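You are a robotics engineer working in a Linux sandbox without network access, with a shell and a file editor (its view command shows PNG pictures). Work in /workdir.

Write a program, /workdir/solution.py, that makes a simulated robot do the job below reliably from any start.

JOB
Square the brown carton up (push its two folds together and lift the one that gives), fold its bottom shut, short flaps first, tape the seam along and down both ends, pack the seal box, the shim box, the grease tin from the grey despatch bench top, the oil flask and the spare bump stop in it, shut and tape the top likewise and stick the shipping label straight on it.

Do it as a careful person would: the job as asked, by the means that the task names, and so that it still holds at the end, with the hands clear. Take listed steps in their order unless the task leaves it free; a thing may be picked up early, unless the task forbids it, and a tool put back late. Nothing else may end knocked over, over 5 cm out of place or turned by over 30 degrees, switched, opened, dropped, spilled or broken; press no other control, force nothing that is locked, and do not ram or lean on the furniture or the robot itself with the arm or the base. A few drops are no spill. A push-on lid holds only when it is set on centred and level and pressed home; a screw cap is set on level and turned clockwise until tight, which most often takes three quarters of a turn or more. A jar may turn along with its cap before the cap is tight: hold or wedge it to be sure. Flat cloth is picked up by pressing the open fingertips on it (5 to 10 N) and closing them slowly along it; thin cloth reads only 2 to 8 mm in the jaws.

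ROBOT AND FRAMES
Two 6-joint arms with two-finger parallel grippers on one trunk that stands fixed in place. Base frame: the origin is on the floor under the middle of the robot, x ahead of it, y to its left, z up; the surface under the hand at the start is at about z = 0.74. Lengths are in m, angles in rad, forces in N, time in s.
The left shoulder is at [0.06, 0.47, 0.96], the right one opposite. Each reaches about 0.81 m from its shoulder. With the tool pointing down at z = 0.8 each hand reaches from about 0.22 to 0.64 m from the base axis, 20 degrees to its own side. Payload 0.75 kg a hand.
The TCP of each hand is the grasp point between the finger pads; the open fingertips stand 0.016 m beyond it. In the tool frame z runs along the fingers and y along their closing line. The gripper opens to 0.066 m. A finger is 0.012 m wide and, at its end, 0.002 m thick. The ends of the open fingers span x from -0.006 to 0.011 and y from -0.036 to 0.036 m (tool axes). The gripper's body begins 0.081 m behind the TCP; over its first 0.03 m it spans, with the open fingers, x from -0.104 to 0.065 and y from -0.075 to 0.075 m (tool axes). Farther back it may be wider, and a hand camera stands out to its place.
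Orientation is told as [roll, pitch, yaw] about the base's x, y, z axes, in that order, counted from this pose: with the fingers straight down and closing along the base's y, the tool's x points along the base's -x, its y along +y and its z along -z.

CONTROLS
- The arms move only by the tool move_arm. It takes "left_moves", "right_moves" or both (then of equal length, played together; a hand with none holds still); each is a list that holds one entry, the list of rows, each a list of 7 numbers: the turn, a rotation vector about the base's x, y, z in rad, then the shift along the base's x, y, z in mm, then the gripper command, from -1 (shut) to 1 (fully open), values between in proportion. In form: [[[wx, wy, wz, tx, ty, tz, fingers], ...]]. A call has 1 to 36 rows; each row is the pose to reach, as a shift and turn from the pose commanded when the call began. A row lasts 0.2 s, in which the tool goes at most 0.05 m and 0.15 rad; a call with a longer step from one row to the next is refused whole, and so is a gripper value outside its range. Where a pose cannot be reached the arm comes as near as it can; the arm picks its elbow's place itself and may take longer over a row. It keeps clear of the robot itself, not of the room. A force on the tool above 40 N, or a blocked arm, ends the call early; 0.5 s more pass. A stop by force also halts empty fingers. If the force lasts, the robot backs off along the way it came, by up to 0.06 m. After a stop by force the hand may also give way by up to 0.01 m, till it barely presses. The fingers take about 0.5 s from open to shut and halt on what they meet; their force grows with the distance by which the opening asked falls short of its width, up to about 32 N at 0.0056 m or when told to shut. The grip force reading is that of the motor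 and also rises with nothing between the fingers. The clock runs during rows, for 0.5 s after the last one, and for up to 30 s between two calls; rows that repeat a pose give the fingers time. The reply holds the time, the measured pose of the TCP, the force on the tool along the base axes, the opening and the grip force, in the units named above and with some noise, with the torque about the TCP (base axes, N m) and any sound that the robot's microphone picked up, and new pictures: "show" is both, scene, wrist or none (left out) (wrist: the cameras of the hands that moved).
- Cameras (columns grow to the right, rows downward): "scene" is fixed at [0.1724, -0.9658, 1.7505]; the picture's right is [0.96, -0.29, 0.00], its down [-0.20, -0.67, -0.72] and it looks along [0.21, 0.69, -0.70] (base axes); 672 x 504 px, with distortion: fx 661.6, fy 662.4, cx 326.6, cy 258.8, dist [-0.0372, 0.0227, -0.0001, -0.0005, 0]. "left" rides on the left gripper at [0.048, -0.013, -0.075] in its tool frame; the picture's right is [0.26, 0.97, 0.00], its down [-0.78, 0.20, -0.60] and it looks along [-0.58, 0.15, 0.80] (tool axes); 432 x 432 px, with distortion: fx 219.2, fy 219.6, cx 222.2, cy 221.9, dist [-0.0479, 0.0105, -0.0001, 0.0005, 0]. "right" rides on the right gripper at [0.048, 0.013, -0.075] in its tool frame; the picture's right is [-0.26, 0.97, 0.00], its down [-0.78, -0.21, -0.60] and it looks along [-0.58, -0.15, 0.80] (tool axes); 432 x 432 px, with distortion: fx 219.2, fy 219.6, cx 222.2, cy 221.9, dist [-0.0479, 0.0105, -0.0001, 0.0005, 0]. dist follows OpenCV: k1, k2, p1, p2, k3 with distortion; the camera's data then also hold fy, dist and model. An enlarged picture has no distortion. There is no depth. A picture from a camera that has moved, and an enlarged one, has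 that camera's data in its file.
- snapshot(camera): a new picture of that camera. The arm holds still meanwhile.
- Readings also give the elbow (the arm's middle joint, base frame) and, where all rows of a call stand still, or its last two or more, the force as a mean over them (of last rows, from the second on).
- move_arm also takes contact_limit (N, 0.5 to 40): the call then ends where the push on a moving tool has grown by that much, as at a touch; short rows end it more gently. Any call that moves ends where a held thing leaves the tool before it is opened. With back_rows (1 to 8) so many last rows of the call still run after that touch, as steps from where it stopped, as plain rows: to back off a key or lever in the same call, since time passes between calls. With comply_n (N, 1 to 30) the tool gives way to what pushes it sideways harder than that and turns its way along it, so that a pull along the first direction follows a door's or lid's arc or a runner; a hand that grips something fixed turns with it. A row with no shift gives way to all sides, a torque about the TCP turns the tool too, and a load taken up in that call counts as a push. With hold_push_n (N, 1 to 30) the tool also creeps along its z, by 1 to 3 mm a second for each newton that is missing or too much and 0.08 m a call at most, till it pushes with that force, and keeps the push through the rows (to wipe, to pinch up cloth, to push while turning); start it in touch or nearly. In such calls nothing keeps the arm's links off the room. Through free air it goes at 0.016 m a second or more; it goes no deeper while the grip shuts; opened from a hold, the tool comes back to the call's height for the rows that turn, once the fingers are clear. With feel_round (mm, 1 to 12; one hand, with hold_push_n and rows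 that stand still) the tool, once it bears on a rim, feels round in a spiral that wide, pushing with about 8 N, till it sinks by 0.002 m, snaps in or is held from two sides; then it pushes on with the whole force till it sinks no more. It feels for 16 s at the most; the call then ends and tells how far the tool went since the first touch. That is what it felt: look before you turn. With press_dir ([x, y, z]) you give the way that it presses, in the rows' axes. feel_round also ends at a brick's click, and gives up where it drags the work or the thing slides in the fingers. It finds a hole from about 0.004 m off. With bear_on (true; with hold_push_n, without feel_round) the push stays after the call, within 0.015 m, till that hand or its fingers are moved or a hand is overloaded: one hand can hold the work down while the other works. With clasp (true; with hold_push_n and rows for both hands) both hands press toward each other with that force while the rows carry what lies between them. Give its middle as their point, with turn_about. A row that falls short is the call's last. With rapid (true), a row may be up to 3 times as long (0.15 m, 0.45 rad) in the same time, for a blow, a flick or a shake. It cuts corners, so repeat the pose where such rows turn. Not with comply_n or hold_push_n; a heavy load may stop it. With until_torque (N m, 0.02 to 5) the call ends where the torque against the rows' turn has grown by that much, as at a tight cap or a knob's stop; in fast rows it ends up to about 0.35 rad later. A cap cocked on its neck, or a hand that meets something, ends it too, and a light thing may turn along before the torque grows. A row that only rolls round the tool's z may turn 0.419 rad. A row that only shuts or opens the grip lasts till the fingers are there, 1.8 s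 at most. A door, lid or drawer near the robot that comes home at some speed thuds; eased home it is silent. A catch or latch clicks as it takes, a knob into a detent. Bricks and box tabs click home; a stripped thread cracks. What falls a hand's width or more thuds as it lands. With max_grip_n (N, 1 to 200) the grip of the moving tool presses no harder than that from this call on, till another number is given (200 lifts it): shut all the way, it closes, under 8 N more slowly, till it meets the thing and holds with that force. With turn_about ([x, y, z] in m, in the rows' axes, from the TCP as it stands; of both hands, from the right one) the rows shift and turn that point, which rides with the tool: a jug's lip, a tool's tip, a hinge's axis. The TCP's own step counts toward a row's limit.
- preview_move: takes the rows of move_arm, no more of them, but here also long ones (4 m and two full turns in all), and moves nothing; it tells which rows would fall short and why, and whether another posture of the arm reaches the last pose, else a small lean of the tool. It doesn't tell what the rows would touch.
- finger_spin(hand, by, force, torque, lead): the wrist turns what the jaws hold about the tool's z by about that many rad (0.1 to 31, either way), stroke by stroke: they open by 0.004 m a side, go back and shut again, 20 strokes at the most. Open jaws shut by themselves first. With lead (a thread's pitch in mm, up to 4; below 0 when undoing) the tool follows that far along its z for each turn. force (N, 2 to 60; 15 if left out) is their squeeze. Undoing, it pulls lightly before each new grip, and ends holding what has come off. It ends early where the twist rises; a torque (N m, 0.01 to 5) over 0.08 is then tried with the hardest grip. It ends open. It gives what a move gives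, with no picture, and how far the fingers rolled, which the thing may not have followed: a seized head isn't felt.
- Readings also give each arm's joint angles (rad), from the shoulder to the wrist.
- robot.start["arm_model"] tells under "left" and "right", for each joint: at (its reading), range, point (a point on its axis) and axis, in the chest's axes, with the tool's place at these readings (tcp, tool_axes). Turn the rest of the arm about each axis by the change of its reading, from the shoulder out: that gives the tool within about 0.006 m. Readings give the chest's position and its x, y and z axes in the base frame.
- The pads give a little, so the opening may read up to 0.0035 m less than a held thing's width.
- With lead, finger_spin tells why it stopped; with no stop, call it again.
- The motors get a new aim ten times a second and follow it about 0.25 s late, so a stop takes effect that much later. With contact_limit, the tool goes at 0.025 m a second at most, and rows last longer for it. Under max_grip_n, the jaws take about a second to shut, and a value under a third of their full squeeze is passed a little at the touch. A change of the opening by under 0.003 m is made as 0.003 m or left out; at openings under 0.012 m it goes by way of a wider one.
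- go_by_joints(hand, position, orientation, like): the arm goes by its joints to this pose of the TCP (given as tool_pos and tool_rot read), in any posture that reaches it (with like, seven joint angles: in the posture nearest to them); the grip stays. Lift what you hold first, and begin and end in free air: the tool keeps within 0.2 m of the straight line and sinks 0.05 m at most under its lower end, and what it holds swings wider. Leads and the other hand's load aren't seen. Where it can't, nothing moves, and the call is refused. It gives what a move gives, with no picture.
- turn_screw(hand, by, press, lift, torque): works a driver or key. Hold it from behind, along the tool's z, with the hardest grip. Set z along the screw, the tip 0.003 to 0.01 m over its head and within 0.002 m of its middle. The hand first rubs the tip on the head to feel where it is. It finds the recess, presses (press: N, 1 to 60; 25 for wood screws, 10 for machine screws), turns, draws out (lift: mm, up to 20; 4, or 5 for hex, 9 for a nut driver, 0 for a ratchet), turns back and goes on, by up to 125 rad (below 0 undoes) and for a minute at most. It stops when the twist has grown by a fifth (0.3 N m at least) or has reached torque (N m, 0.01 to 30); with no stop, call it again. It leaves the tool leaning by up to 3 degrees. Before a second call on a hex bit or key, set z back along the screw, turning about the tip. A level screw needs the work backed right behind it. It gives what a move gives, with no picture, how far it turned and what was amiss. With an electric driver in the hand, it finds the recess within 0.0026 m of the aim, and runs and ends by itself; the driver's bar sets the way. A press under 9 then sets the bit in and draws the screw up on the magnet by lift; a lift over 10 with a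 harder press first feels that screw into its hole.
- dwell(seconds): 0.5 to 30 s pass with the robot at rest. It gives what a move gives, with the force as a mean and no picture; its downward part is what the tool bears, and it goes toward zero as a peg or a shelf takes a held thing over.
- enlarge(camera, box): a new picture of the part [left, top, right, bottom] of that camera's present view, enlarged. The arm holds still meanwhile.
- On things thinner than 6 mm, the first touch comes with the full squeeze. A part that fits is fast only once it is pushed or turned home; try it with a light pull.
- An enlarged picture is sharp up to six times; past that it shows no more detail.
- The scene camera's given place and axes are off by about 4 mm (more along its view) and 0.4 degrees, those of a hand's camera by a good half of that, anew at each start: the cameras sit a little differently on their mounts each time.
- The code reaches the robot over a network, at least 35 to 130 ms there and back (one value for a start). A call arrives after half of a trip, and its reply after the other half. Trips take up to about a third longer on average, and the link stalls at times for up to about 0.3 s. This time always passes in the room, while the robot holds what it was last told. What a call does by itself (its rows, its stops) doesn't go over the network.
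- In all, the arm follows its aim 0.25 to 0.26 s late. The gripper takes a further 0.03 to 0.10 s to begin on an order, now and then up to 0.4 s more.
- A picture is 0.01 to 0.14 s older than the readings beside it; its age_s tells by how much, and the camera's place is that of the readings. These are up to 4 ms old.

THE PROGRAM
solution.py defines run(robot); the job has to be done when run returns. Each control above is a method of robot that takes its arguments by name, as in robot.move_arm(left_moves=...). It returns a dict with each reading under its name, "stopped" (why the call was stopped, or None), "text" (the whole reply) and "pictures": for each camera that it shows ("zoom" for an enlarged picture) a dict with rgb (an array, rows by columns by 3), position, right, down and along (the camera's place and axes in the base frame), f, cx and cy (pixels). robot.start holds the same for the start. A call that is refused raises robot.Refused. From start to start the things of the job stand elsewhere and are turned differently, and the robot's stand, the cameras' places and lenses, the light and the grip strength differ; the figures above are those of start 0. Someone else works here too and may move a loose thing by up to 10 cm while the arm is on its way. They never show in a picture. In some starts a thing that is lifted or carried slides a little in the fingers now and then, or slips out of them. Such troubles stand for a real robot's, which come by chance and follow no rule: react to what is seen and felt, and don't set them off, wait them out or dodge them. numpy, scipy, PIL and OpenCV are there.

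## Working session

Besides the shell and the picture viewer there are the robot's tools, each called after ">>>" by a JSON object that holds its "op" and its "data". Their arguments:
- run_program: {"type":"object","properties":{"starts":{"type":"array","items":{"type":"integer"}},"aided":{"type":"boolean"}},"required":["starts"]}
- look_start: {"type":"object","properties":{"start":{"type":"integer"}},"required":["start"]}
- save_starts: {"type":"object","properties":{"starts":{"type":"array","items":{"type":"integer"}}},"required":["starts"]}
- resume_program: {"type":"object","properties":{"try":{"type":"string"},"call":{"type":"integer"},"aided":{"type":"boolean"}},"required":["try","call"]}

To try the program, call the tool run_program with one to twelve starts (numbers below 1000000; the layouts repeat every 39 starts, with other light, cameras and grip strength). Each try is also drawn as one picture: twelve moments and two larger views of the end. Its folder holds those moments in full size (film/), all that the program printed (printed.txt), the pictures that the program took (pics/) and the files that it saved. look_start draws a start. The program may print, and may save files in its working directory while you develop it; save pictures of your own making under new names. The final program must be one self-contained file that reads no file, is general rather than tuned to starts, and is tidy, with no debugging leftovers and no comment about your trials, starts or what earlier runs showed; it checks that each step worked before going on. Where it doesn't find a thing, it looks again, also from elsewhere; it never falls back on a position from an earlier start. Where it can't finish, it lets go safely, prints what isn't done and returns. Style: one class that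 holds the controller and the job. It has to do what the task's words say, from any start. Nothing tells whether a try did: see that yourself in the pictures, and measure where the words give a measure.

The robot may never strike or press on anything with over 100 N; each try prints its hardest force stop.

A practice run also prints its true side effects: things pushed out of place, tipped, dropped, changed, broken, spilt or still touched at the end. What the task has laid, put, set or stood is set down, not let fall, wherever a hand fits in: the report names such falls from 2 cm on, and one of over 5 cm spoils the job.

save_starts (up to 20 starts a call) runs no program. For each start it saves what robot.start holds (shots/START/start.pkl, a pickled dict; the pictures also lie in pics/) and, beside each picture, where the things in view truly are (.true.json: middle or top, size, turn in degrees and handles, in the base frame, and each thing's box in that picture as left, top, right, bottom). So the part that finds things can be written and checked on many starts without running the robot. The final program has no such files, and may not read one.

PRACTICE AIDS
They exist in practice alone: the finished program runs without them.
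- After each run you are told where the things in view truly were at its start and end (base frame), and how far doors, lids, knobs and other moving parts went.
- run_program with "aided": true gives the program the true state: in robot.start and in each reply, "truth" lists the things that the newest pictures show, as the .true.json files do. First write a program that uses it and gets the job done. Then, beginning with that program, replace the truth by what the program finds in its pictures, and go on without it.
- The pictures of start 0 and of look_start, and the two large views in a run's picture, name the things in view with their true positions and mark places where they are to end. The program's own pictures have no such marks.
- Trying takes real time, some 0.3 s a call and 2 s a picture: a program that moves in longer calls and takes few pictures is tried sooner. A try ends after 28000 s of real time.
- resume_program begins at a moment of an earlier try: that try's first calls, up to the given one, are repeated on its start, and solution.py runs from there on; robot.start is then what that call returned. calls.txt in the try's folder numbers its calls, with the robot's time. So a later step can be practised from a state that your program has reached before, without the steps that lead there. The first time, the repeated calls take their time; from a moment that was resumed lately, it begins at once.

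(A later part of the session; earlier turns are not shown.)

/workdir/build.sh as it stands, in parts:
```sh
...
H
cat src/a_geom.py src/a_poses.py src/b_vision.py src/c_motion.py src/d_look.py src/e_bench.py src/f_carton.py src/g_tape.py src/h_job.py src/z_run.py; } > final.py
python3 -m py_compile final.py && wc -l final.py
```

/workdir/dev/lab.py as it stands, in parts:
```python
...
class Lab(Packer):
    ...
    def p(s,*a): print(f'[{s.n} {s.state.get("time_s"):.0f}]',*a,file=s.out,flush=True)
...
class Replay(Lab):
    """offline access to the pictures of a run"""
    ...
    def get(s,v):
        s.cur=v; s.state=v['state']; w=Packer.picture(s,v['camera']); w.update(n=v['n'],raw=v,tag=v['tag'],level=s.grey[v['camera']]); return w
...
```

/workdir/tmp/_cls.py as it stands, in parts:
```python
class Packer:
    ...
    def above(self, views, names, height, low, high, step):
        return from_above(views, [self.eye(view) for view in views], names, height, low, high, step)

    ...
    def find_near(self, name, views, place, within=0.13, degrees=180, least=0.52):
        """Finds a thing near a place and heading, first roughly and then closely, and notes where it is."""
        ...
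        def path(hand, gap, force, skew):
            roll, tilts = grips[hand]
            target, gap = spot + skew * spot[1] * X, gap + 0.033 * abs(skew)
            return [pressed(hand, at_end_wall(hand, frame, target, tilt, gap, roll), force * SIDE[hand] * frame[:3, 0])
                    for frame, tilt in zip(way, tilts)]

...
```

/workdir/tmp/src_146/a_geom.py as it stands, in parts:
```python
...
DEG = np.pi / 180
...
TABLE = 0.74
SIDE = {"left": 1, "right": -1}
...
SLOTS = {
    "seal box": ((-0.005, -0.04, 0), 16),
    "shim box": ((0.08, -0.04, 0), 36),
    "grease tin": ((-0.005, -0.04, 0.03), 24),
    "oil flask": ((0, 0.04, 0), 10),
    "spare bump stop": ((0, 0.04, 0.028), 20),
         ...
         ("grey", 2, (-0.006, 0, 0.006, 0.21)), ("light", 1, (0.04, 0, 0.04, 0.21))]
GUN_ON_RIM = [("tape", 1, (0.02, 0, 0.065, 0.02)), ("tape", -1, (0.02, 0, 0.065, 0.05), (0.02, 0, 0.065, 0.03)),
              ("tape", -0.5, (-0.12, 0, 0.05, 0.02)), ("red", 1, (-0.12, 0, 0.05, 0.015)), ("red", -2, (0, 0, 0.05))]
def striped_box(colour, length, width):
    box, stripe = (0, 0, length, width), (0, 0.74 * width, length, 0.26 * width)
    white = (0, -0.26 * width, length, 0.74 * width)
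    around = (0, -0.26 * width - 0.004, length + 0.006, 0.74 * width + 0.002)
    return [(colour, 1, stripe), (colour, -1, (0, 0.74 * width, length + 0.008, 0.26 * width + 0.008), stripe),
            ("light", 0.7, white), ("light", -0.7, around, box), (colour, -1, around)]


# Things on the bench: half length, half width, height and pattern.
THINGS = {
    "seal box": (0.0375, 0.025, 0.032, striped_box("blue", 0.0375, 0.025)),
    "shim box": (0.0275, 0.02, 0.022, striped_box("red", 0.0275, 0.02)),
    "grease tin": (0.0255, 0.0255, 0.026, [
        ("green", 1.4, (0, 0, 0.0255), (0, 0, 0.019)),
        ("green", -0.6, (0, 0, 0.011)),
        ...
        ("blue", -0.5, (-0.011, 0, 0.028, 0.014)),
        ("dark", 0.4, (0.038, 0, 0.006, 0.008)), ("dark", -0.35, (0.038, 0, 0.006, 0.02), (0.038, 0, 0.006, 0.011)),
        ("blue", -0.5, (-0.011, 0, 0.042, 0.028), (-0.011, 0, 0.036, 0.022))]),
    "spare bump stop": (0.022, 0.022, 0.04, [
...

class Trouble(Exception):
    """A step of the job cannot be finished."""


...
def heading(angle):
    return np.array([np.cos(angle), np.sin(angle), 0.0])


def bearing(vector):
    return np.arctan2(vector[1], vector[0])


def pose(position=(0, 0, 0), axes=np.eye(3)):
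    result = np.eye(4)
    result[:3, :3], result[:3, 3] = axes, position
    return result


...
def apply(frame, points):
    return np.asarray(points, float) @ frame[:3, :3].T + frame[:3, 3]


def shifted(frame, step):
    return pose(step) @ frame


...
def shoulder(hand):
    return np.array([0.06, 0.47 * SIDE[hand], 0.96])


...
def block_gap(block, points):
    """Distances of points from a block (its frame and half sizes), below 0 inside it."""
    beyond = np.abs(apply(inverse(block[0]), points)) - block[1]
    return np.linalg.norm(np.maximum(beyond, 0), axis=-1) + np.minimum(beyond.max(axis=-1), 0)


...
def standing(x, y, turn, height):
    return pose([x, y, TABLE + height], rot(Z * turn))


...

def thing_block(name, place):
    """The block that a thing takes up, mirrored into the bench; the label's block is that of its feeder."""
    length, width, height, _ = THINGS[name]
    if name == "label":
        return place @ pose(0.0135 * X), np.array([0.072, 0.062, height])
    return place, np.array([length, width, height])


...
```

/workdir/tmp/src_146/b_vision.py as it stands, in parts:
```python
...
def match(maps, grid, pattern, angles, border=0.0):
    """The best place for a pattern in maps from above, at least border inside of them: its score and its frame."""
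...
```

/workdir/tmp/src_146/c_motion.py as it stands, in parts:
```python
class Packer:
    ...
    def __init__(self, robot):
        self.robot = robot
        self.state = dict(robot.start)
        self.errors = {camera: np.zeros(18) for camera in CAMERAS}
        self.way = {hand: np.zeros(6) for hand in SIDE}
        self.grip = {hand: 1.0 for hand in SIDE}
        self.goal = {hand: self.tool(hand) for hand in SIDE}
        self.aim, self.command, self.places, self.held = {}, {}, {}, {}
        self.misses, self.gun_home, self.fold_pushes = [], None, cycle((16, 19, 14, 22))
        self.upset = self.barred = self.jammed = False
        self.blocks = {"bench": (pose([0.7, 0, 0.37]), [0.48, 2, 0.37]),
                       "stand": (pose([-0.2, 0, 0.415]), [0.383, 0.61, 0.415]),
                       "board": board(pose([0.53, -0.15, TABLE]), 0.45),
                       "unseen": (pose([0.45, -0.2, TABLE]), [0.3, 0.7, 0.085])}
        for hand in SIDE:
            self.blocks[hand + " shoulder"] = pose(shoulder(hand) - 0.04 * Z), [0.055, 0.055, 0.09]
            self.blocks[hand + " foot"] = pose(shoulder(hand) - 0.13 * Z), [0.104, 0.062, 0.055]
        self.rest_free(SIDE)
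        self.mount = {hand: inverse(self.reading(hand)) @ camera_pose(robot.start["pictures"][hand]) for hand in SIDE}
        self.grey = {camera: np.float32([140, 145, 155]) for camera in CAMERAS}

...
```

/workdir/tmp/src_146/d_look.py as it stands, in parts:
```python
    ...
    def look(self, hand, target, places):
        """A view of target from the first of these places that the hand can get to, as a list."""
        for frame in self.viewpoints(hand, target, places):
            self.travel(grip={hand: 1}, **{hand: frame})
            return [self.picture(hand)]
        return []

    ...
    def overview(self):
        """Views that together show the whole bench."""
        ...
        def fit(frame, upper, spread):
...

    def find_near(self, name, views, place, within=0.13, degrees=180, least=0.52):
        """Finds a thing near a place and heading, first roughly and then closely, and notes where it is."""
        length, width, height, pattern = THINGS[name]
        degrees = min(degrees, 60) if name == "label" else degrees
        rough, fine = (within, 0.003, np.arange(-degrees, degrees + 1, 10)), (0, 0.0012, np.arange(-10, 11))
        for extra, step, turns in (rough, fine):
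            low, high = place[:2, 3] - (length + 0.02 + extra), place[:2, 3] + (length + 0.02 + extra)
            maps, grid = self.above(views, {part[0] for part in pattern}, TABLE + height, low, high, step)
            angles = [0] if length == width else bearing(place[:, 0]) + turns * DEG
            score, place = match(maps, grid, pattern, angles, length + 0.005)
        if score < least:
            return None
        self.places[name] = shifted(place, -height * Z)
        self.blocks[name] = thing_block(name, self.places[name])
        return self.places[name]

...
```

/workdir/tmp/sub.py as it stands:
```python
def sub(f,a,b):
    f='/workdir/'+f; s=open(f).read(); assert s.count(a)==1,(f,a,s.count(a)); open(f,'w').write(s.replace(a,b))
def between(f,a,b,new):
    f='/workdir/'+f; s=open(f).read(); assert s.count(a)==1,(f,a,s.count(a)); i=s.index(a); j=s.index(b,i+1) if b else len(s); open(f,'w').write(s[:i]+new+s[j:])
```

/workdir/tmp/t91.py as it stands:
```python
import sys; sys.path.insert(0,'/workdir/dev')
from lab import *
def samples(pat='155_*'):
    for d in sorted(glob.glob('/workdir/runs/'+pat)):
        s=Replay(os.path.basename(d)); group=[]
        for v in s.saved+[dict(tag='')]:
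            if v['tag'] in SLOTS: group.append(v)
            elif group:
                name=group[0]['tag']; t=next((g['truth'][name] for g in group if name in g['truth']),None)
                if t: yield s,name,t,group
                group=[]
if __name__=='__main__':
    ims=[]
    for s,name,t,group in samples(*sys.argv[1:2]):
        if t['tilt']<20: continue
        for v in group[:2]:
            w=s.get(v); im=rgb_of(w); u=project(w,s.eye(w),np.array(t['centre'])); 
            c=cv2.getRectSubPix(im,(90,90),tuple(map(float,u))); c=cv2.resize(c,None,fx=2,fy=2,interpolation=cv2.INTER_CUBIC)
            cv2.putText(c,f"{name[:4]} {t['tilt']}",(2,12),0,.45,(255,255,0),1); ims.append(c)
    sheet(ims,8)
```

```bash
cd /workdir/tmp && python3 t91.py '156_*' && cp m1.png m156.png && python3 t91.py '155_*' && cp m1.png m155.png; cd ..; grep -h " to \[" runs/15[56]_*/log.txt; sed -n 1,200p dev/lab.py
```

```text
[76 136] seal box from [ 0.46 -0.03  0.9 ] to [0.474, -0.026, 0.763] tilt 9 h 0.045
[90 160] shim box from [ 0.45 -0.01  0.92] to [0.422, -0.009, 0.768] tilt 91 h 0.042
[104 182] grease tin from [0.43 0.07 0.93] to [0.487, 0.059, 0.753] tilt 0 h 0.026
[118 209] oil flask from [0.47 0.11 0.92] to [0.45, 0.122, 0.755] tilt 180 h 0.03
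[138 241] spare bump stop from [0.4  0.   0.94] to [0.384, -0.051, 0.77] tilt 90 h 0.063
[158 277] seal box from [ 0.36 -0.05  0.87] to [0.292, -0.052, 0.77] tilt 91 h 0.06
[178 313] shim box from [0.41 0.12 0.88] to [0.38, 0.148, 0.751] tilt 0 h 0.022
[199 341] oil flask from [0.41 0.   0.87] to [0.367, -0.011, 0.761] tilt 7 h 0.041
[219 374] spare bump stop from [0.47 0.09 0.9 ] to [0.411, 0.112, 0.762] tilt 90 h 0.055
[239 403] seal box from [0.36 0.   0.9 ] to [0.369, -0.011, 0.801] tilt 88 h 0.06
[254 425] grease tin from [0.37 0.07 0.91] to [0.37, 0.091, 0.753] tilt 0 h 0.026
[274 452] oil flask from [0.48 0.01 0.89] to [0.484, 0.004, 0.755] tilt 0 h 0.03
[288 479] spare bump stop from [ 0.44 -0.05  0.88] to [0.405, 0.048, 0.762] tilt 90 h 0.054
[74 117] seal box from [0.41 0.08 0.87] to [0.423, 0.086, 0.756] tilt 0 h 0.032
[94 151] shim box from [0.46 0.15 0.93] to [0.474, 0.149, 0.781] tilt 0 h 0.022
[117 184] seal box from [0.47 0.1  0.88] to [0.389, 0.09, 0.777] tilt 90 h 0.075
[137 216] shim box from [0.42 0.15 0.87] to [0.389, 0.167, 0.764] tilt 34 h 0.049
[167 263] oil flask from [ 0.47 -0.03  0.92] to [0.488, -0.032, 0.762] tilt 90 h 0.044
[182 287] seal box from [0.47 0.04 0.88] to [0.477, 0.043, 0.867] tilt 109 h 0.095
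[196 309] shim box from [0.47 0.09 0.87] to [0.391, 0.168, 0.751] tilt 0 h 0.022
[226 365] oil flask from [0.45 0.12 0.87] to [0.372, 0.21, 0.762] tilt 90 h 0.044
[76 138] seal box from [0.43 0.15 0.91] to [0.444, 0.154, 0.756] tilt 0 h 0.032
[96 179] shim box from [0.47 0.04 0.88] to [0.274, 0.011, 0.755] tilt 7 h 0.03
[116 214] grease tin from [0.4  0.03 0.9 ] to [0.404, -0.01, 0.753] tilt 0 h 0.026
[130 235] oil flask from [0.4  0.11 0.91] to [0.418, 0.11, 0.762] tilt 90 h 0.044
[152 265] shim box from [0.39 0.   0.92] to [0.402, 0.047, 0.761] tilt 41 h 0.043
[172 296] grease tin from [0.45 0.04 0.92] to [0.425, -0.006, 0.753] tilt 0 h 0.026
[187 326] spare bump stop from [ 0.48 -0.01  0.9 ] to [0.475, -0.033, 0.764] tilt 11 h 0.049
[202 349] shim box from [ 0.38 -0.03  0.89] to [0.391, -0.032, 0.758] tilt 8 h 0.03
[216 378] grease tin from [0.42 0.14 0.87] to [0.438, 0.004, 0.753] tilt 0 h 0.026
[231 407] spare bump stop from [0.43 0.13 0.91] to [0.48, 0.04, 0.762] tilt 90 h 0.054
[102 179] seal box to [0.502, 0.178, 0.777] tilt 90 h 0.075
[137 234] shim box to [0.421, 0.048, 0.757] tilt 168 h 0.035
[169 279] grease tin to [0.309, 0.134, 0.753] tilt 0 h 0.026
[208 336] spare bump stop to [0.521, 0.096, 0.762] tilt 90 h 0.046
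[101 173] seal box to [0.362, -0.009, 0.765] tilt 90 h 0.05
[133 216] shim box to [0.42, 0.034, 0.751] tilt 0 h 0.022
[166 258] grease tin to [0.562, 0.087, 0.766] tilt 88 h 0.058
[192 299] oil flask to [0.518, 0.16, 0.755] tilt 0 h 0.03
[225 350] spare bump stop to [0.346, 0.241, 0.76] tilt 180 h 0.04
[104 183] seal box to [0.288, 0.165, 0.777] tilt 90 h 0.075
[139 240] shim box to [0.438, 0.04, 0.751] tilt 0 h 0.022
[172 284] grease tin to [0.333, 0.083, 0.753] tilt 180 h 0.026
[205 331] oil flask to [0.463, 0.115, 0.755] tilt 0 h 0.03
[238 382] spare bump stop to [0.401, 0.139, 0.857] tilt 70 h 0.067
"""dev wrapper round src/*: logging, truth, checkpoints"""
from scipy.optimize import least_squares
import glob,pickle,os,sys,json,time
for _f in sorted(glob.glob('/workdir/src/*.py')):
    if os.path.basename(_f)[0] in 'ab': exec(compile(open(_f).read(),_f,'exec'))
_fs=[f for f in sorted(glob.glob('/workdir/src/*.py')) if os.path.basename(f)[0] not in 'abz']
_t=''.join(open(f).read() for f in _fs); open('/workdir/tmp/_cls.py','w').write(_t); exec(compile(_t,'/workdir/tmp/_cls.py','exec'))
_fit=fit_shape; LAST=[0]
def fit_shape(*a):
    r=_fit(*a); LAST[0]=r[1]; return r
np.set_printoptions(precision=3,suppress=True,linewidth=200)
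WALLS=('front','right','back','left')
NOSAVE=('fold_pushes','robot','out','views','raw')
def feet(s):
    for hand in SIDE: s.blocks[hand + " foot"] = pose(shoulder(hand) - 0.13 * Z), [0.104, 0.062, 0.055]
class Lab(Packer):
    def __init__(s,robot,resume=None):
        s.robot=robot; s.out=open('log.txt','w'); s.views=[]
        if resume:
            s.__dict__.update(pickle.load(open(glob.glob(f'/workdir/runs/{resume[0]}/ck_{resume[1]}.pkl')[0],'rb'))); s.state.update(robot.start); s.postures=[getattr(s,"carton",None)]; feet(s); return
        super().__init__(robot); s.n=0; s.truth={}; s.true_flaps=np.zeros(8); s.take(robot.start)
    def dry(s): return 'Fake' in str(s.robot)
    def p(s,*a): print(f'[{s.n} {s.state.get("time_s"):.0f}]',*a,file=s.out,flush=True)
    def take(s,r):
        s.fresh={t['name'].replace('brown carton ','').replace('brown ',''):t for t in r.get('truth',[]) or []}; s.truth.update(s.fresh)
    def call(s,name,**k):
        r=super().call(name,**k); s.n+=1; s.take(r); s.raw=r
        ex=[l[:160] for l in r['text'].split('\n') if not l.startswith(('time_s','left_','right_','chest','left joints','right joints','taken','stops so')) and name!='enlarge']
        if ex: s.p('text',ex)
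        return r
    def picture(s,camera,box=None):
        v=super().picture(camera,box); v['n']=s.n
        s.views.append(dict(n=s.n,camera=camera,box=box,picture=next(iter(s.raw['pictures'].values())),state={k:a for k,a in s.state.items() if k not in('pictures','text','truth')},truth=s.fresh,tag=getattr(s,'tag',''))); return v
    def st(s,*a,hands=SIDE):
        s.p(*a,*[f"{h[0].upper()} {s.tool(h)[:3,3]} e{((s.tool(h)-s.goal[h])[:3,3]*1e3).round(0)} F{np.round(s.state[h+'_force']).astype(int)} o{s.state[h+'_opening']:.4f}" for h in hands])
    def true_carton(s):
        """frame with z to the bottom flaps, corner angle, flaps (bottom, top)"""
        T=s.truth; th=[T[w]['now'] if w!='back wall' else 180-T[w]['now'] for w in('left wall','right wall','back wall') if w in T]; th=np.mean(th)*DEG if th else np.pi/2
        names=['carton','right wall','back wall','left wall']+[f'{w} {e} flap' for e in('bottom','top') for w in WALLS]
        for k,n in enumerate(names[4:]):
            if n in T: s.true_flaps[k]=T[n]['now']*DEG
        M=carton_panels(np.eye(4),th,s.true_flaps)[0]; K=[k for k,n in enumerate(names) if n in T]
        if len(K)<3: return None,th,s.true_flaps
        A=M[K]; B=np.array([T[names[k]]['centre'] for k in K]); R=Rotation.align_vectors(B-B.mean(0),A-A.mean(0))[0].as_matrix()
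        return pose(B.mean(0)-R@A.mean(0),R),th,s.true_flaps.copy()
    def tell(s,tag='',cams=('scene',)):
        if cams: s.truth={}
        for c in cams: s.picture(c)
        C,th,f=s.true_carton(); T=s.truth; fl=' '.join(e[0]+'['+' '.join(f"{T[f'{w} {e} flap']['now']:.0f}" if f'{w} {e} flap' in T else '?' for w in WALLS)+']' for e in('bottom','top'))
        s.p(tag,*(() if C is None else ('TRUE',C[:3,3],f'{bearing(C[:3,0])/DEG:.1f}','z',C[:3,2].round(2))),f'th{th/DEG:.0f}',fl); return C,th,f
    def ck(s,name,*a):
        s.call('dwell',seconds=0.5); d={k:v for k,v in s.__dict__.items() if k not in NOSAVE}; d['state']={k:v for k,v in s.state.items() if k!='pictures'}
        pickle.dump(d,open(f'ck_{name}.pkl','wb')); s.p('CK',name,s.n,*a)
    def save(s): pickle.dump(dict(views=s.views,**{k:v for k,v in s.__dict__.items() if k in('errors','grey','mount','fold','carton','blocks','places')}),open('views.pkl','wb'))
class Replay(Lab):
    """offline access to the pictures of a run"""
    def __init__(s,run):
        s.dir=glob.glob(f'/workdir/runs/{run}')[0]; d=pickle.load(open(s.dir+'/views.pkl','rb')); s.saved=d.pop('views'); s.__dict__.update(d); s.n=0; s.out=sys.stdout; s.truth={}; s.true_flaps=np.zeros(8)
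        for v in s.saved: s.truth.update(v['truth'])
    def call(s,name,**k): return dict(pictures={'x':s.cur['picture']})
    def get(s,v):
        s.cur=v; s.state=v['state']; w=Packer.picture(s,v['camera']); w.update(n=v['n'],raw=v,tag=v['tag'],level=s.grey[v['camera']]); return w
def rgb_of(view):
    p=view['raw']['picture']; L=view['lens']
    return cv2.undistort(p['rgb'],L+np.diag([0,p['fy']-p['f'],0]),np.array(p['dist'],float),None,L) if 'dist' in p else p['rgb'].copy()
def sheet(ims,cols,path='/workdir/tmp/m1.png',scale=1.):
    ims=[cv2.resize(i,None,fx=scale,fy=scale,interpolation=cv2.INTER_AREA) for i in ims]
    h=max(i.shape[0] for i in ims); w=max(i.shape[1] for i in ims); M=np.zeros((h*-(-len(ims)//cols),w*cols,3),np.uint8)
    for k,i in enumerate(ims): M[k//cols*h:k//cols*h+i.shape[0],k%cols*w:k%cols*w+i.shape[1]]=i if i.ndim==3 else i[...,None]
    cv2.imwrite(path,M[...,::-1])
def overlay(s,view,boxes):
    im=rgb_of(view); im[view['known']<.5]=im[view['known']<.5]//2+np.uint8([0,0,70])
    if boxes is not None:
        w,sp,px,n=outline(view,s.eye(view),boxes); o=warm_edges(view,px,n,2.)
        for u,k in zip(px,o): cv2.circle(im,np.round(u).astype(int).tolist(),1,(0,255,0) if np.isfinite(k) else (255,0,255),-1)
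    return im
```

View /workdir/tmp/m156.png

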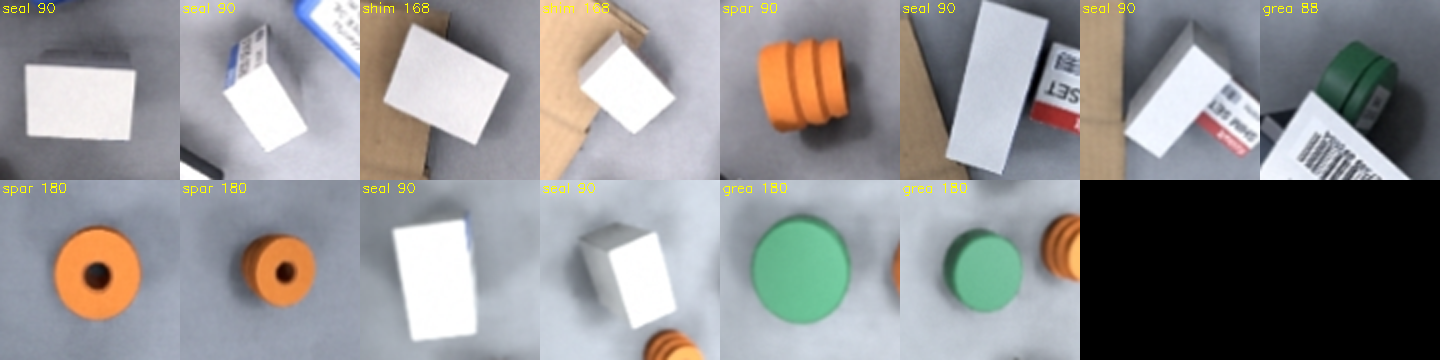

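```bash
cd /workdir/tmp && cat > t92.py <<'EOF'
import sys; sys.path.insert(0,'/workdir/dev')
from lab import *
def plain(colour, weight, *shape):
    return [(colour, weight, shape), (colour, -weight, (*shape[:2], *np.add(shape[2:], 0.008)), shape)]
def box_sides(l,w,h):
    return [(a,b,c,plain("light",1.8,0,0,a,b)) for a,b,c in ((l,w,h),(l,h/2,2*w),(w,h/2,2*l))]
CAP=[("dark", 0.4, (0.038, 0, 0.006, 0.008)), ("dark", -0.35, (0.038, 0, 0.006, 0.02), (0.038, 0, 0.006, 0.011))]
FALLEN={"seal box":box_sides(*THINGS["seal box"][:3]),"shim box":box_sides(*THINGS["shim box"][:3]),
 "grease tin":[(.0255,.0255,.026,plain("green",1,0,0,.0255)),(.0255,.013,.04,plain("green",1,0,0,.024,.013))],
 "oil flask":[(.047,.022,.03,plain("blue",.9,-.011,0,.036,.022)+CAP),(.047,.015,.044,plain("blue",.9,-.011,0,.036,.015)+CAP)],
 "spare bump stop":[(.022,.022,.04,THINGS["spare bump stop"][3]),(.022,.02,.035,plain("orange",1,0,0,.021,.02))]}
def samples(pat):
    for d in sorted(glob.glob('/workdir/runs/'+pat)):
        s=Replay(os.path.basename(d)); group=[]; T={}
        for v in s.saved+[dict(tag='',truth={})]:
            if v['tag'] in SLOTS: group.append(v)
            elif group:
                name=group[0]['tag']; t=next((g['truth'][name] for g in group if name in g['truth']),None)
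                T.update(v['truth'])
                for n in SLOTS:
                    if n in T: s.blocks[n]=thing_block(n,standing(*T[n]['centre'][:2],T[n]['yaw']*DEG,0))
                if t: yield s,name,t,group
                group=[]
            T.update(v['truth'])
def fits(s,name,views,middle,within,step=.002):
    others=[b for o,b in s.blocks.items() if o not in (name,'bench','carton')]; out=[]
    for shape in FALLEN[name]:
        maps,grid=s.above(views,{p[0] for p in shape[3]},TABLE+shape[2],middle-within,middle+within,step)
        free=np.min([block_gap(b,grid*[1,1,0]+(TABLE+.01)*Z) for b in others],axis=0)>0
        out.append(match({k:m*free for k,m in maps.items()},grid,shape[3],np.arange(0,360,6)*DEG))
    return out
if __name__=='__main__':
    for s,name,t,group in samples('15[56]_*'):
        views=[s.get(v) for v in group]; c=np.array(t['centre']); h=t['foot_top_z'][1]-t['foot_top_z'][0]
        F=fits(s,name,views,c[:2],.12)
        def up(vs):
            sc=[]; m=match
            import lab
            def mm(*a): r=m(*a); sc.append(r[0]); return r
            lab.match=mm; keep=dict(s.places),dict(s.blocks); s.find_near(name,vs,pose(c),.05); s.places,s.blocks=keep; lab.match=m; return sc[-1]
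        print(f"{s.dir[-10:]} {name[:5]} tilt {t['tilt']:3} h {h:.3f} z0 {t['foot_top_z'][0]:.3f} up {max(up([v]) for v in views):.2f} |",*[f"{sc:.2f}({np.linalg.norm(P[:2,3]-c[:2])*1e3:.0f})" for sc,P in F])
EOF
python3 t92.py
```

```text
155_start0 seal  tilt   9 h 0.045 z0 0.740 up 1.20 | 0.72(8) 0.70(8) 0.72(14)
155_start0 shim  tilt  91 h 0.042 z0 0.747 up 0.29 | 0.62(19) 1.01(8) 0.89(11)
155_start0 greas tilt   0 h 0.026 z0 0.740 up 1.19 | 0.41(7) 0.39(10)
155_start0 oil f tilt 180 h 0.030 z0 0.740 up 0.56 | 0.98(10) 0.81(7)
155_start0 spare tilt  90 h 0.063 z0 0.739 up 0.55 | 0.52(12) 0.74(8)
155_start0 seal  tilt  91 h 0.060 z0 0.740 up 0.98 | 0.59(10) 0.88(4) 0.68(15)
155_start0 shim  tilt   0 h 0.022 z0 0.740 up 1.28 | 0.71(10) 0.61(7) 0.61(6)
155_start0 oil f tilt   7 h 0.041 z0 0.740 up 1.07 | 0.41(18) 0.45(16)
155_start0 spare tilt  90 h 0.055 z0 0.735 up 0.65 | 0.54(7) 0.77(7)
155_start0 seal  tilt  88 h 0.060 z0 0.771 up 0.86 | 0.48(27) 0.40(21) 0.44(29)
155_start0 greas tilt   0 h 0.026 z0 0.740 up 1.19 | 0.31(7) 0.30(16)
155_start0 oil f tilt   0 h 0.030 z0 0.740 up 1.15 | 0.65(6) 0.59(6)
155_start0 spare tilt  90 h 0.054 z0 0.735 up 0.65 | 0.57(7) 0.77(7)
155_start3 seal  tilt   0 h 0.032 z0 0.740 up 1.29 | 0.79(4) 0.65(7) 0.47(12)
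155_start3 shim  tilt   0 h 0.022 z0 0.770 up 0.91 | 0.31(78) 0.29(24) 0.31(28)
155_start3 seal  tilt  90 h 0.075 z0 0.740 up 0.75 | 0.42(13) 0.46(8) 0.79(3)
155_start3 shim  tilt  34 h 0.049 z0 0.740 up 1.12 | 0.62(8) 0.59(8) 0.53(4)
155_start3 oil f tilt  90 h 0.044 z0 0.740 up 0.47 | 0.94(2) 1.04(3)
155_start3 oil f tilt  90 h 0.044 z0 0.740 up 0.51 | 0.89(2) 0.88(4)
155_start8 seal  tilt   0 h 0.032 z0 0.740 up 1.25 | 0.77(2) 0.66(4) 0.49(13)
155_start8 shim  tilt   7 h 0.030 z0 0.740 up 1.32 | 0.84(3) 0.70(6) 0.49(21)
155_start8 greas tilt   0 h 0.026 z0 0.740 up 1.20 | 0.47(4) 0.39(14)
155_start8 oil f tilt  90 h 0.044 z0 0.740 up 0.48 | 0.90(3) 0.86(4)
155_start8 shim  tilt  41 h 0.043 z0 0.740 up 1.11 | 0.71(0) 0.70(6) 0.51(11)
155_start8 greas tilt   0 h 0.026 z0 0.740 up 1.20 | 0.44(4) 0.38(16)
155_start8 spare tilt  11 h 0.049 z0 0.739 up 1.32 | 1.34(7) 0.79(6)
155_start8 shim  tilt   8 h 0.030 z0 0.743 up 1.32 | 0.77(2) 0.86(4) 0.78(11)
155_start8 greas tilt   0 h 0.026 z0 0.740 up 1.23 | 0.45(4) 0.40(16)
155_start8 spare tilt  90 h 0.054 z0 0.735 up 0.64 | 0.65(4) 0.88(4)
156_start1 seal  tilt  90 h 0.075 z0 0.740 up 0.59 | 0.48(9) 0.55(4) 0.79(4)
156_start1 shim  tilt 168 h 0.035 z0 0.740 up 0.45 | 0.92(3) 0.56(6) 0.54(14)
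156_start1 greas tilt   0 h 0.026 z0 0.740 up 1.25 | 0.36(3) 0.31(16)
156_start1 spare tilt  90 h 0.046 z0 0.739 up 0.63 | 0.63(4) 0.90(3)
156_start2 seal  tilt  90 h 0.050 z0 0.740 up 0.57 | 0.64(4) 0.94(4) 0.47(14)
156_start2 shim  tilt   0 h 0.022 z0 0.740 up 1.28 | 0.75(2) 0.62(3) 0.57(4)
156_start2 greas tilt  88 h 0.058 z0 0.737 up 0.28 | 0.33(18) 0.57(14)
156_start2 oil f tilt   0 h 0.030 z0 0.740 up 1.11 | 0.42(4) 0.44(18)
156_start2 spare tilt 180 h 0.040 z0 0.740 up 1.56 | 1.45(4) 0.77(4)
156_start6 seal  tilt  90 h 0.075 z0 0.740 up 0.45 | 0.36(16) 0.39(13) 0.57(3)
156_start6 shim  tilt   0 h 0.022 z0 0.740 up 1.22 | 0.51(4) 0.45(8) 0.39(8)
156_start6 greas tilt 180 h 0.026 z0 0.740 up 0.71 | 0.79(3) 0.57(4)
156_start6 oil f tilt   0 h 0.030 z0 0.740 up 1.10 | 0.41(14) 0.37(16)
```

```bash
cd /workdir && python3 - <<'EOF'
import sys; sys.path.insert(0,'tmp')
from sub import *
sub('src/a_geom.py','''# Things on the bench: half length, half width, height and pattern.
THINGS = {''','''def plain(colour, weight, *shape):
    return [(colour, weight, shape), (colour, -weight, (*shape[:2], *np.add(shape[2:], 0.008)), shape)]


def white_sides(length, width, height):
    sizes = (length, width, height), (length, height / 2, 2 * width), (width, height / 2, 2 * length)
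    return [(*size, plain("light", 2.3, 0, 0, *size[:2])) for size in sizes]


# Things on the bench: half length, half width, height and pattern.
THINGS = {''')
sub('src/a_geom.py','''        ("dark", 0.4, (0.038, 0, 0.006, 0.008)), ("dark", -0.35, (0.038, 0, 0.006, 0.02), (0.038, 0, 0.006, 0.011)),
        ("blue", -0.5, (-0.011, 0, 0.042, 0.028), (-0.011, 0, 0.036, 0.022))]),''','''        ("blue", -0.5, (-0.011, 0, 0.042, 0.028), (-0.011, 0, 0.036, 0.022)), *FLASK_CAP]),''')
sub('src/a_geom.py','''GUN_ON_RIM = [''','''FLASK_CAP = [("dark", 0.4, (0.038, 0, 0.006, 0.008)),
             ("dark", -0.35, (0.038, 0, 0.006, 0.02), (0.038, 0, 0.006, 0.011))]
GUN_ON_RIM = [''')
sub('src/a_geom.py','''

class Trouble(Exception):''','''
# The other ways that an item can lie after a fall, told likewise.
FALLEN = {
    "seal box": white_sides(*THINGS["seal box"][:3]),
    "shim box": white_sides(*THINGS["shim box"][:3]),
    "grease tin": [(0.0255, 0.0255, 0.026, plain("green", 1.3, 0, 0, 0.0255)),
                   (0.0255, 0.013, 0.051, plain("green", 1.3, 0, 0, 0.023, 0.013))],
    "oil flask": [(0.047, width, height, plain("blue", 1.1, -0.011, 0, 0.036, width) + FLASK_CAP)
                  for width, height in ((0.022, 0.03), (0.015, 0.044))],
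    "spare bump stop": [(0.021, 0.02, 0.042, plain("orange", 1.1, 0, 0, 0.02, 0.019))],
}


class Trouble(Exception):''')
between('src/d_look.py','    def find_near(',None,'''    def fit_pattern(self, shape, views, place, within, degrees, others):
        """Fits a shape's pattern near a place and heading, beside other blocks, first roughly and then closely."""
        length, width, height, pattern = shape
        rough, fine = (within, 0.003, np.arange(-degrees, degrees + 1, 10)), (0, 0.0012, np.arange(-10, 11))
        for extra, step, turns in (rough, fine):
            low, high = place[:2, 3] - (length + 0.02 + extra), place[:2, 3] + (length + 0.02 + extra)
            maps, grid = self.above(views, {part[0] for part in pattern}, TABLE + height, low, high, step)
            for block in others:
                free = block_gap(block, grid - height * Z) > 0
                maps = {colour: values * free for colour, values in maps.items()}
            angles = [0] if length == width else bearing(place[:, 0]) + turns * DEG
            score, place = match(maps, grid, pattern, angles, length + 0.005)
        return score, shifted(place, -height * Z), shape

    def find_near(self, name, views, place, within=0.13, degrees=180, least=0.52, shapes=None):
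        """Finds a thing near a place and heading, as it lay last or in one of these shapes, and notes where it is."""
        degrees = min(degrees, 60) if name == "label" else degrees
        others = [block for other, block in self.blocks.items()
                  if name in self.dropped and other not in (name, "bench", "carton")]
        fits = [self.fit_pattern(shape, views, place, within, degrees, others) for shape in shapes or [self.shapes[name]]]
        score, place, shape = max(fits, key=lambda fit: fit[0])
        if score < least:
            return None
        self.places[name], self.shapes[name], self.blocks[name] = place, shape, thing_block(name, place, shape)
        return place

    def spot(self, name, views=None):
        """Looks for a thing where it was last, from above and from aside, else all over the bench."""
        shapes = [THINGS[name], *FALLEN.get(name, []) * (name in self.dropped)]
        for again in (False, True):
            if again or name not in self.places:
                middle = pose([0.45, -0.55 if name == "tape gun" else 0.05, TABLE])
                views = self.overview() if again or not views else views
                if self.find_near(name, views, middle, 0.45, least=0.25, shapes=shapes) is None:
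                    continue
            target = apply(self.places[name], THINGS[name][2] * Z)
            hand = min(SIDE, key=lambda hand: np.linalg.norm(target - shoulder(hand)) - 0.03 * SIDE[hand])
            way = bearing(shoulder(hand) - target)
            for aside, nearest, height in ((0, 0.04, 0.25), (1.2, 0.13, 0.3), (-1.2, 0.13, 0.3)):
                places = [target + (nearest + out) * heading(way + aside) + height * Z
                          for out in (0, 0.04, 0.08, 0.13, 0.18, -0.09)]
                if self.find_near(name, self.look(hand, target, places), self.places[name], shapes=shapes) is not None:
                    return self.places[name]
        raise Trouble(f"the {name} was not found")
''')
sub('src/a_geom.py','''def thing_block(name, place):
    """The block that a thing takes up, mirrored into the bench; the label's block is that of its feeder."""
    length, width, height, _ = THINGS[name]''','''def thing_block(name, place, shape=None):
    """The block that a thing takes up, mirrored into the bench; the label's block is that of its feeder."""
    length, width, height, _ = shape or THINGS[name]''')
sub('src/c_motion.py','''        self.misses, self.gun_home,''','''        self.shapes, self.dropped = dict(THINGS), set()
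        self.misses, self.gun_home,''')
sub('dev/lab.py','''class Lab(Packer):
''','''class Lab(Packer):
    shapes=dict(THINGS); dropped=set()
''')
EOF
cd tmp && cat > t93.py <<'EOF'
from t92 import samples
from lab import *
import lab
rows=[]
for s,name,t,group in samples('15[56]_*'):
    views=[s.get(v) for v in group]; c=np.array(t['centre']); h=t['foot_top_z'][1]-t['foot_top_z'][0]
    out=[]
    for v in views[:3]:
        others=[b for o,b in s.blocks.items() if o not in (name,'bench','carton')]
        F=[s.fit_pattern(sh,[v],pose(c),.13,180,others) for sh in [THINGS[name]]+FALLEN[name]]
        k=int(np.argmax([f[0] for f in F]))
        out.append(' '.join(f"{f[0]:.2f}" for f in F)+f" >{k}({np.linalg.norm(F[k][1][:2,3]-c[:2])*1e3:.0f})")
    others=[b for o,b in s.blocks.items() if o not in ('bench','carton')]+[(pose(c),np.array([.05,.05,.1]))]
    fp=[max(s.fit_pattern(sh,[views[0]],pose(c),.13,180,others)[0] for sh in [THINGS[n]]+FALLEN[n]) for n in SLOTS]
    print(f"{s.dir[-10:-7]}{s.dir[-1]} {name[:4]} t{t['tilt']:3} h{h*1e3:.0f} z{(t['foot_top_z'][0]-.74)*1e3:.0f} |",' | '.join(out[:2]),'| fp',' '.join(f'{x:.2f}' for x in fp),flush=True)
EOF
python3 t93.py
```

```text
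1550 seal t  9 h45 z0 | 1.19 0.91 0.90 0.94 >0(10) | fp 0.52 0.42 0.47 0.29 0.29
1550 shim t 91 h42 z7 | 0.30 0.80 1.29 1.14 >2(8) | fp 0.44 0.47 0.45 0.30 0.60
1550 grea t  0 h26 z0 | 1.20 0.56 0.50 >0(8) | fp 0.48 0.52 0.00 0.50 0.00
1550 oil  t180 h30 z0 | 0.74 1.32 1.01 >1(9) | 0.62 1.13 0.93 >1(9) | fp 0.55 0.57 0.24 0.39 0.05
1550 spar t 90 h63 z-1 | 0.56 0.86 >1(8) | 0.53 0.76 >1(12) | fp 0.60 0.57 0.71 0.83 0.11
1550 seal t 91 h60 z0 | 0.57 0.92 1.34 1.19 >2(6) | 0.98 0.69 0.98 0.83 >2(6) | fp 0.57 0.46 0.59 1.07 0.35
1550 shim t  0 h22 z0 | 1.24 0.95 0.96 0.98 >0(6) | 1.21 0.94 0.99 0.92 >0(7) | fp 0.35 0.35 0.37 0.40 0.17
1550 oil  t  7 h41 z0 | 0.97 0.56 0.62 >0(16) | 0.84 0.49 0.67 >0(8) | fp 0.40 0.51 0.59 0.40 0.27
1550 spar t 90 h55 z-5 | 0.65 0.98 >1(4) | 0.60 0.91 >1(9) | fp 0.51 0.48 0.24 0.38 0.17
1550 seal t 88 h60 z31 | 0.33 0.61 0.52 0.56 >1(26) | fp 0.45 0.57 0.55 0.40 0.52
1550 grea t  0 h26 z0 | 1.18 0.56 0.48 >0(7) | 0.99 0.33 0.63 >0(8) | fp 0.58 0.84 0.00 0.40 0.22
1550 oil  t  0 h30 z0 | 1.16 0.76 0.63 >0(6) | fp 0.52 0.76 0.53 0.29 0.48
1550 spar t 90 h54 z-5 | 0.65 0.98 >1(8) | 0.55 0.84 >1(10) | fp 0.54 0.60 0.08 0.39 0.19
1553 seal t  0 h32 z0 | 1.27 1.05 1.10 1.06 >0(2) | 1.22 1.03 1.02 0.95 >0(3) | fp 0.32 0.33 0.04 0.38 0.79
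1553 shim t  0 h22 z30 | 0.90 0.43 0.40 0.42 >0(8) | 0.83 0.50 0.45 0.44 >0(34) | fp 0.40 0.35 0.29 0.38 0.29
1553 seal t 90 h75 z0 | 0.35 0.74 0.77 1.04 >3(2) | 0.41 0.98 0.92 1.19 >3(2) | fp 0.36 0.51 0.62 0.40 0.73
1553 shim t 34 h49 z0 | 1.10 0.83 0.85 0.87 >0(5) | 1.12 0.79 0.89 0.85 >0(4) | fp 0.45 0.58 0.65 0.40 0.17
1553 oil  t 90 h44 z0 | 0.47 1.08 1.26 >2(2) | fp 0.69 0.56 0.23 0.37 0.46
1553 oil  t 90 h44 z0 | 0.40 1.04 1.32 >2(3) | 0.46 1.05 1.14 >2(7) | fp 0.88 0.73 0.00 0.40 0.18
1558 seal t  0 h32 z0 | 1.25 1.05 1.13 1.09 >0(3) | 1.25 0.96 1.01 1.02 >0(3) | fp 0.43 0.43 0.32 0.30 0.37
1558 shim t  7 h30 z0 | 1.21 1.13 1.07 0.95 >0(2) | 1.33 1.05 1.10 1.02 >0(3) | fp 0.43 0.45 0.00 0.38 0.14
1558 grea t  0 h26 z0 | 1.20 0.63 0.49 >0(5) | fp 0.46 0.48 0.00 0.30 0.42
1558 oil  t 90 h44 z0 | 0.40 1.09 1.29 >2(4) | 0.41 1.08 0.97 >1(2) | fp 0.76 0.57 0.00 0.33 0.53
1558 shim t 41 h43 z0 | 0.95 0.93 1.08 0.95 >2(6) | 0.61 0.75 0.71 0.67 >1(3) | fp 0.41 0.45 0.01 0.30 0.62
1558 grea t  0 h26 z0 | 1.21 0.59 0.48 >0(4) | fp 0.42 0.47 0.00 0.31 0.19
1558 spar t 11 h49 z-1 | 1.33 0.88 >0(7) | fp 0.43 0.64 0.12 0.40 0.02
1558 shim t  8 h30 z3 | 1.12 0.99 1.11 0.99 >0(4) | fp 0.44 0.44 0.10 0.34 0.32
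1558 grea t  0 h26 z0 | 1.23 0.61 0.50 >0(3) | fp 0.42 0.53 0.00 0.39 0.01
1558 spar t 90 h54 z-5 | 0.65 1.00 >1(5) | fp 0.69 0.74 0.08 0.35 0.00
1561 seal t 90 h75 z0 | 0.35 0.88 0.89 1.33 >3(4) | 0.27 0.49 0.49 0.57 >3(5) | fp 0.48 0.53 0.00 0.40 0.16
1561 shim t168 h35 z0 | 0.44 1.42 0.97 1.03 >1(2) | 0.28 0.80 0.66 0.72 >1(5) | fp 0.43 0.50 0.66 0.44 0.74
1561 grea t  0 h26 z0 | 1.25 0.63 0.46 >0(3) | 1.10 0.47 0.57 >0(4) | fp 0.91 0.84 0.00 0.37 0.28
1561 spar t 90 h46 z-1 | 0.63 0.99 >1(2) | fp 0.38 0.46 0.00 0.28 0.00
1562 seal t 90 h50 z0 | 0.34 0.87 1.24 0.92 >2(3) | 0.35 0.89 1.15 1.03 >2(4) | fp 0.45 0.45 0.00 0.60 0.15
1562 shim t  0 h22 z0 | 1.27 0.95 0.93 0.96 >0(3) | 1.22 0.92 0.91 0.84 >0(3) | fp 0.64 0.45 0.14 0.34 0.06
1562 grea t 88 h58 z-3 | 0.22 0.43 0.74 >2(15) | fp 0.61 0.62 0.00 0.28 0.00
1562 oil  t  0 h30 z0 | 1.01 0.72 0.59 >0(5) | 0.86 0.59 0.70 >0(4) | fp 0.33 0.45 0.04 0.24 0.00
1562 spar t180 h40 z0 | 1.55 0.88 >0(4) | 1.39 0.81 >0(3) | fp 0.53 0.46 0.00 0.51 0.22
1566 seal t 90 h75 z0 | 0.48 0.69 0.69 0.91 >3(4) | 0.48 0.50 0.45 0.56 >3(6) | fp 0.52 0.73 0.00 0.32 0.46
1566 shim t  0 h22 z0 | 1.21 0.70 0.74 0.75 >0(7) | 1.11 0.61 0.65 0.67 >0(7) | fp 0.55 0.42 0.00 0.41 0.40
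1566 grea t180 h26 z0 | 0.72 1.23 0.83 >1(4) | 0.58 1.04 0.78 >1(8) | fp 0.41 0.54 0.00 0.46 0.20
1566 oil  t  0 h30 z0 | 1.12 0.65 0.54 >0(5) | 0.90 0.48 0.55 >0(9) | fp 0.40 0.44 0.43 0.38 0.08
```

```bash
cd /workdir && python3 - <<'EOF'
import sys; sys.path.insert(0,'tmp')
from sub import *
between('src/a_geom.py','def white_sides(','# Things on the bench: half','''def box_sides(colour, length, width, height):
    """How a box looks with its underside or one of its narrow sides up; one of the long ones bears a stripe."""
    sizes = (length, width, height), (length, height / 2, 2 * width), (width, height / 2, 2 * length)
    return [(*sizes[1], striped_box(colour, *sizes[1][:2]))] + [
        (x, y, z, plain("light", 2.2, 0, 0, x, y) + [(colour, -1, (0, 0, x + 0.012, y + 0.012))]) for x, y, z in sizes]


''')
sub('src/a_geom.py','''white_sides(*THINGS["seal box"][:3])''','''box_sides("blue", *THINGS["seal box"][:3])''')
sub('src/a_geom.py','''white_sides(*THINGS["shim box"][:3])''','''box_sides("red", *THINGS["shim box"][:3])''')
EOF
cd tmp && sed -i 's/^    views=\[s.get/    if "box" not in name: continue\n    views=[s.get/; s/for n in SLOTS\]/for n in list(SLOTS)[:2]]/' t93.py && python3 t93.py
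```

```text
1550 seal t  9 h45 z0 | 1.19 0.84 0.73 0.74 0.73 >0(10) | fp 0.50 0.40
1550 shim t 91 h42 z7 | 0.30 0.41 0.76 1.24 1.09 >3(8) | fp 0.44 0.44
1550 seal t 91 h60 z0 | 0.57 0.71 0.85 1.24 1.11 >3(6) | 0.98 1.15 0.56 0.82 0.66 >1(2) | fp 0.57 0.44
1550 shim t  0 h22 z0 | 1.24 0.86 0.78 0.79 0.76 >0(6) | 1.21 0.83 0.77 0.83 0.71 >0(7) | fp 0.33 0.33
1550 seal t 88 h60 z31 | 0.33 0.30 0.56 0.47 0.54 >2(26) | fp 0.43 0.54
1553 seal t  0 h32 z0 | 1.27 0.83 0.87 0.91 0.84 >0(2) | 1.22 0.82 0.83 0.84 0.73 >0(3) | fp 0.31 0.31
1553 shim t  0 h22 z30 | 0.90 0.77 0.38 0.38 0.34 >0(8) | 0.83 0.76 0.48 0.43 0.42 >0(34) | fp 0.38 0.34
1553 seal t 90 h75 z0 | 0.35 0.46 0.71 0.73 0.99 >4(2) | 0.41 0.34 0.92 0.85 1.11 >4(2) | fp 0.34 0.51
1553 shim t 34 h49 z0 | 1.10 0.77 0.67 0.73 0.70 >0(5) | 1.12 0.79 0.61 0.76 0.68 >0(4) | fp 0.43 0.55
1558 seal t  0 h32 z0 | 1.25 0.79 0.87 0.95 0.89 >0(3) | 1.25 0.83 0.78 0.85 0.81 >0(3) | fp 0.76 0.42
1558 shim t  7 h30 z0 | 1.21 0.82 0.98 0.91 0.78 >0(2) | 1.33 0.92 0.87 0.95 0.90 >0(3) | fp 0.45 0.43
1558 shim t 41 h43 z0 | 0.95 0.96 0.75 0.87 0.73 >1(13) | 0.61 0.98 0.59 0.51 0.51 >1(15) | fp 0.40 0.43
1558 shim t  8 h30 z3 | 1.12 1.01 0.86 0.96 0.81 >0(4) | fp 0.42 0.42
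1561 seal t 90 h75 z0 | 0.35 0.33 0.84 0.86 1.27 >4(4) | 0.27 0.37 0.45 0.45 0.53 >4(4) | fp 0.46 0.50
1561 shim t168 h35 z0 | 0.44 0.42 1.36 0.93 0.99 >2(2) | 0.28 0.29 0.77 0.63 0.69 >2(5) | fp 0.41 0.48
1562 seal t 90 h50 z0 | 0.34 0.43 0.83 1.18 0.88 >3(3) | 0.35 0.40 0.85 1.10 0.98 >3(4) | fp 0.43 0.43
1562 shim t  0 h22 z0 | 1.27 0.87 0.78 0.76 0.75 >0(3) | 1.22 0.86 0.74 0.73 0.63 >0(3) | fp 0.78 0.43
1566 seal t 90 h75 z0 | 0.48 0.37 0.66 0.66 0.87 >4(4) | 0.48 0.26 0.47 0.43 0.54 >4(6) | fp 0.50 0.63
1566 shim t  0 h22 z0 | 1.21 0.84 0.54 0.60 0.56 >0(7) | 1.11 0.80 0.45 0.49 0.48 >0(7) | fp 0.55 0.40
```

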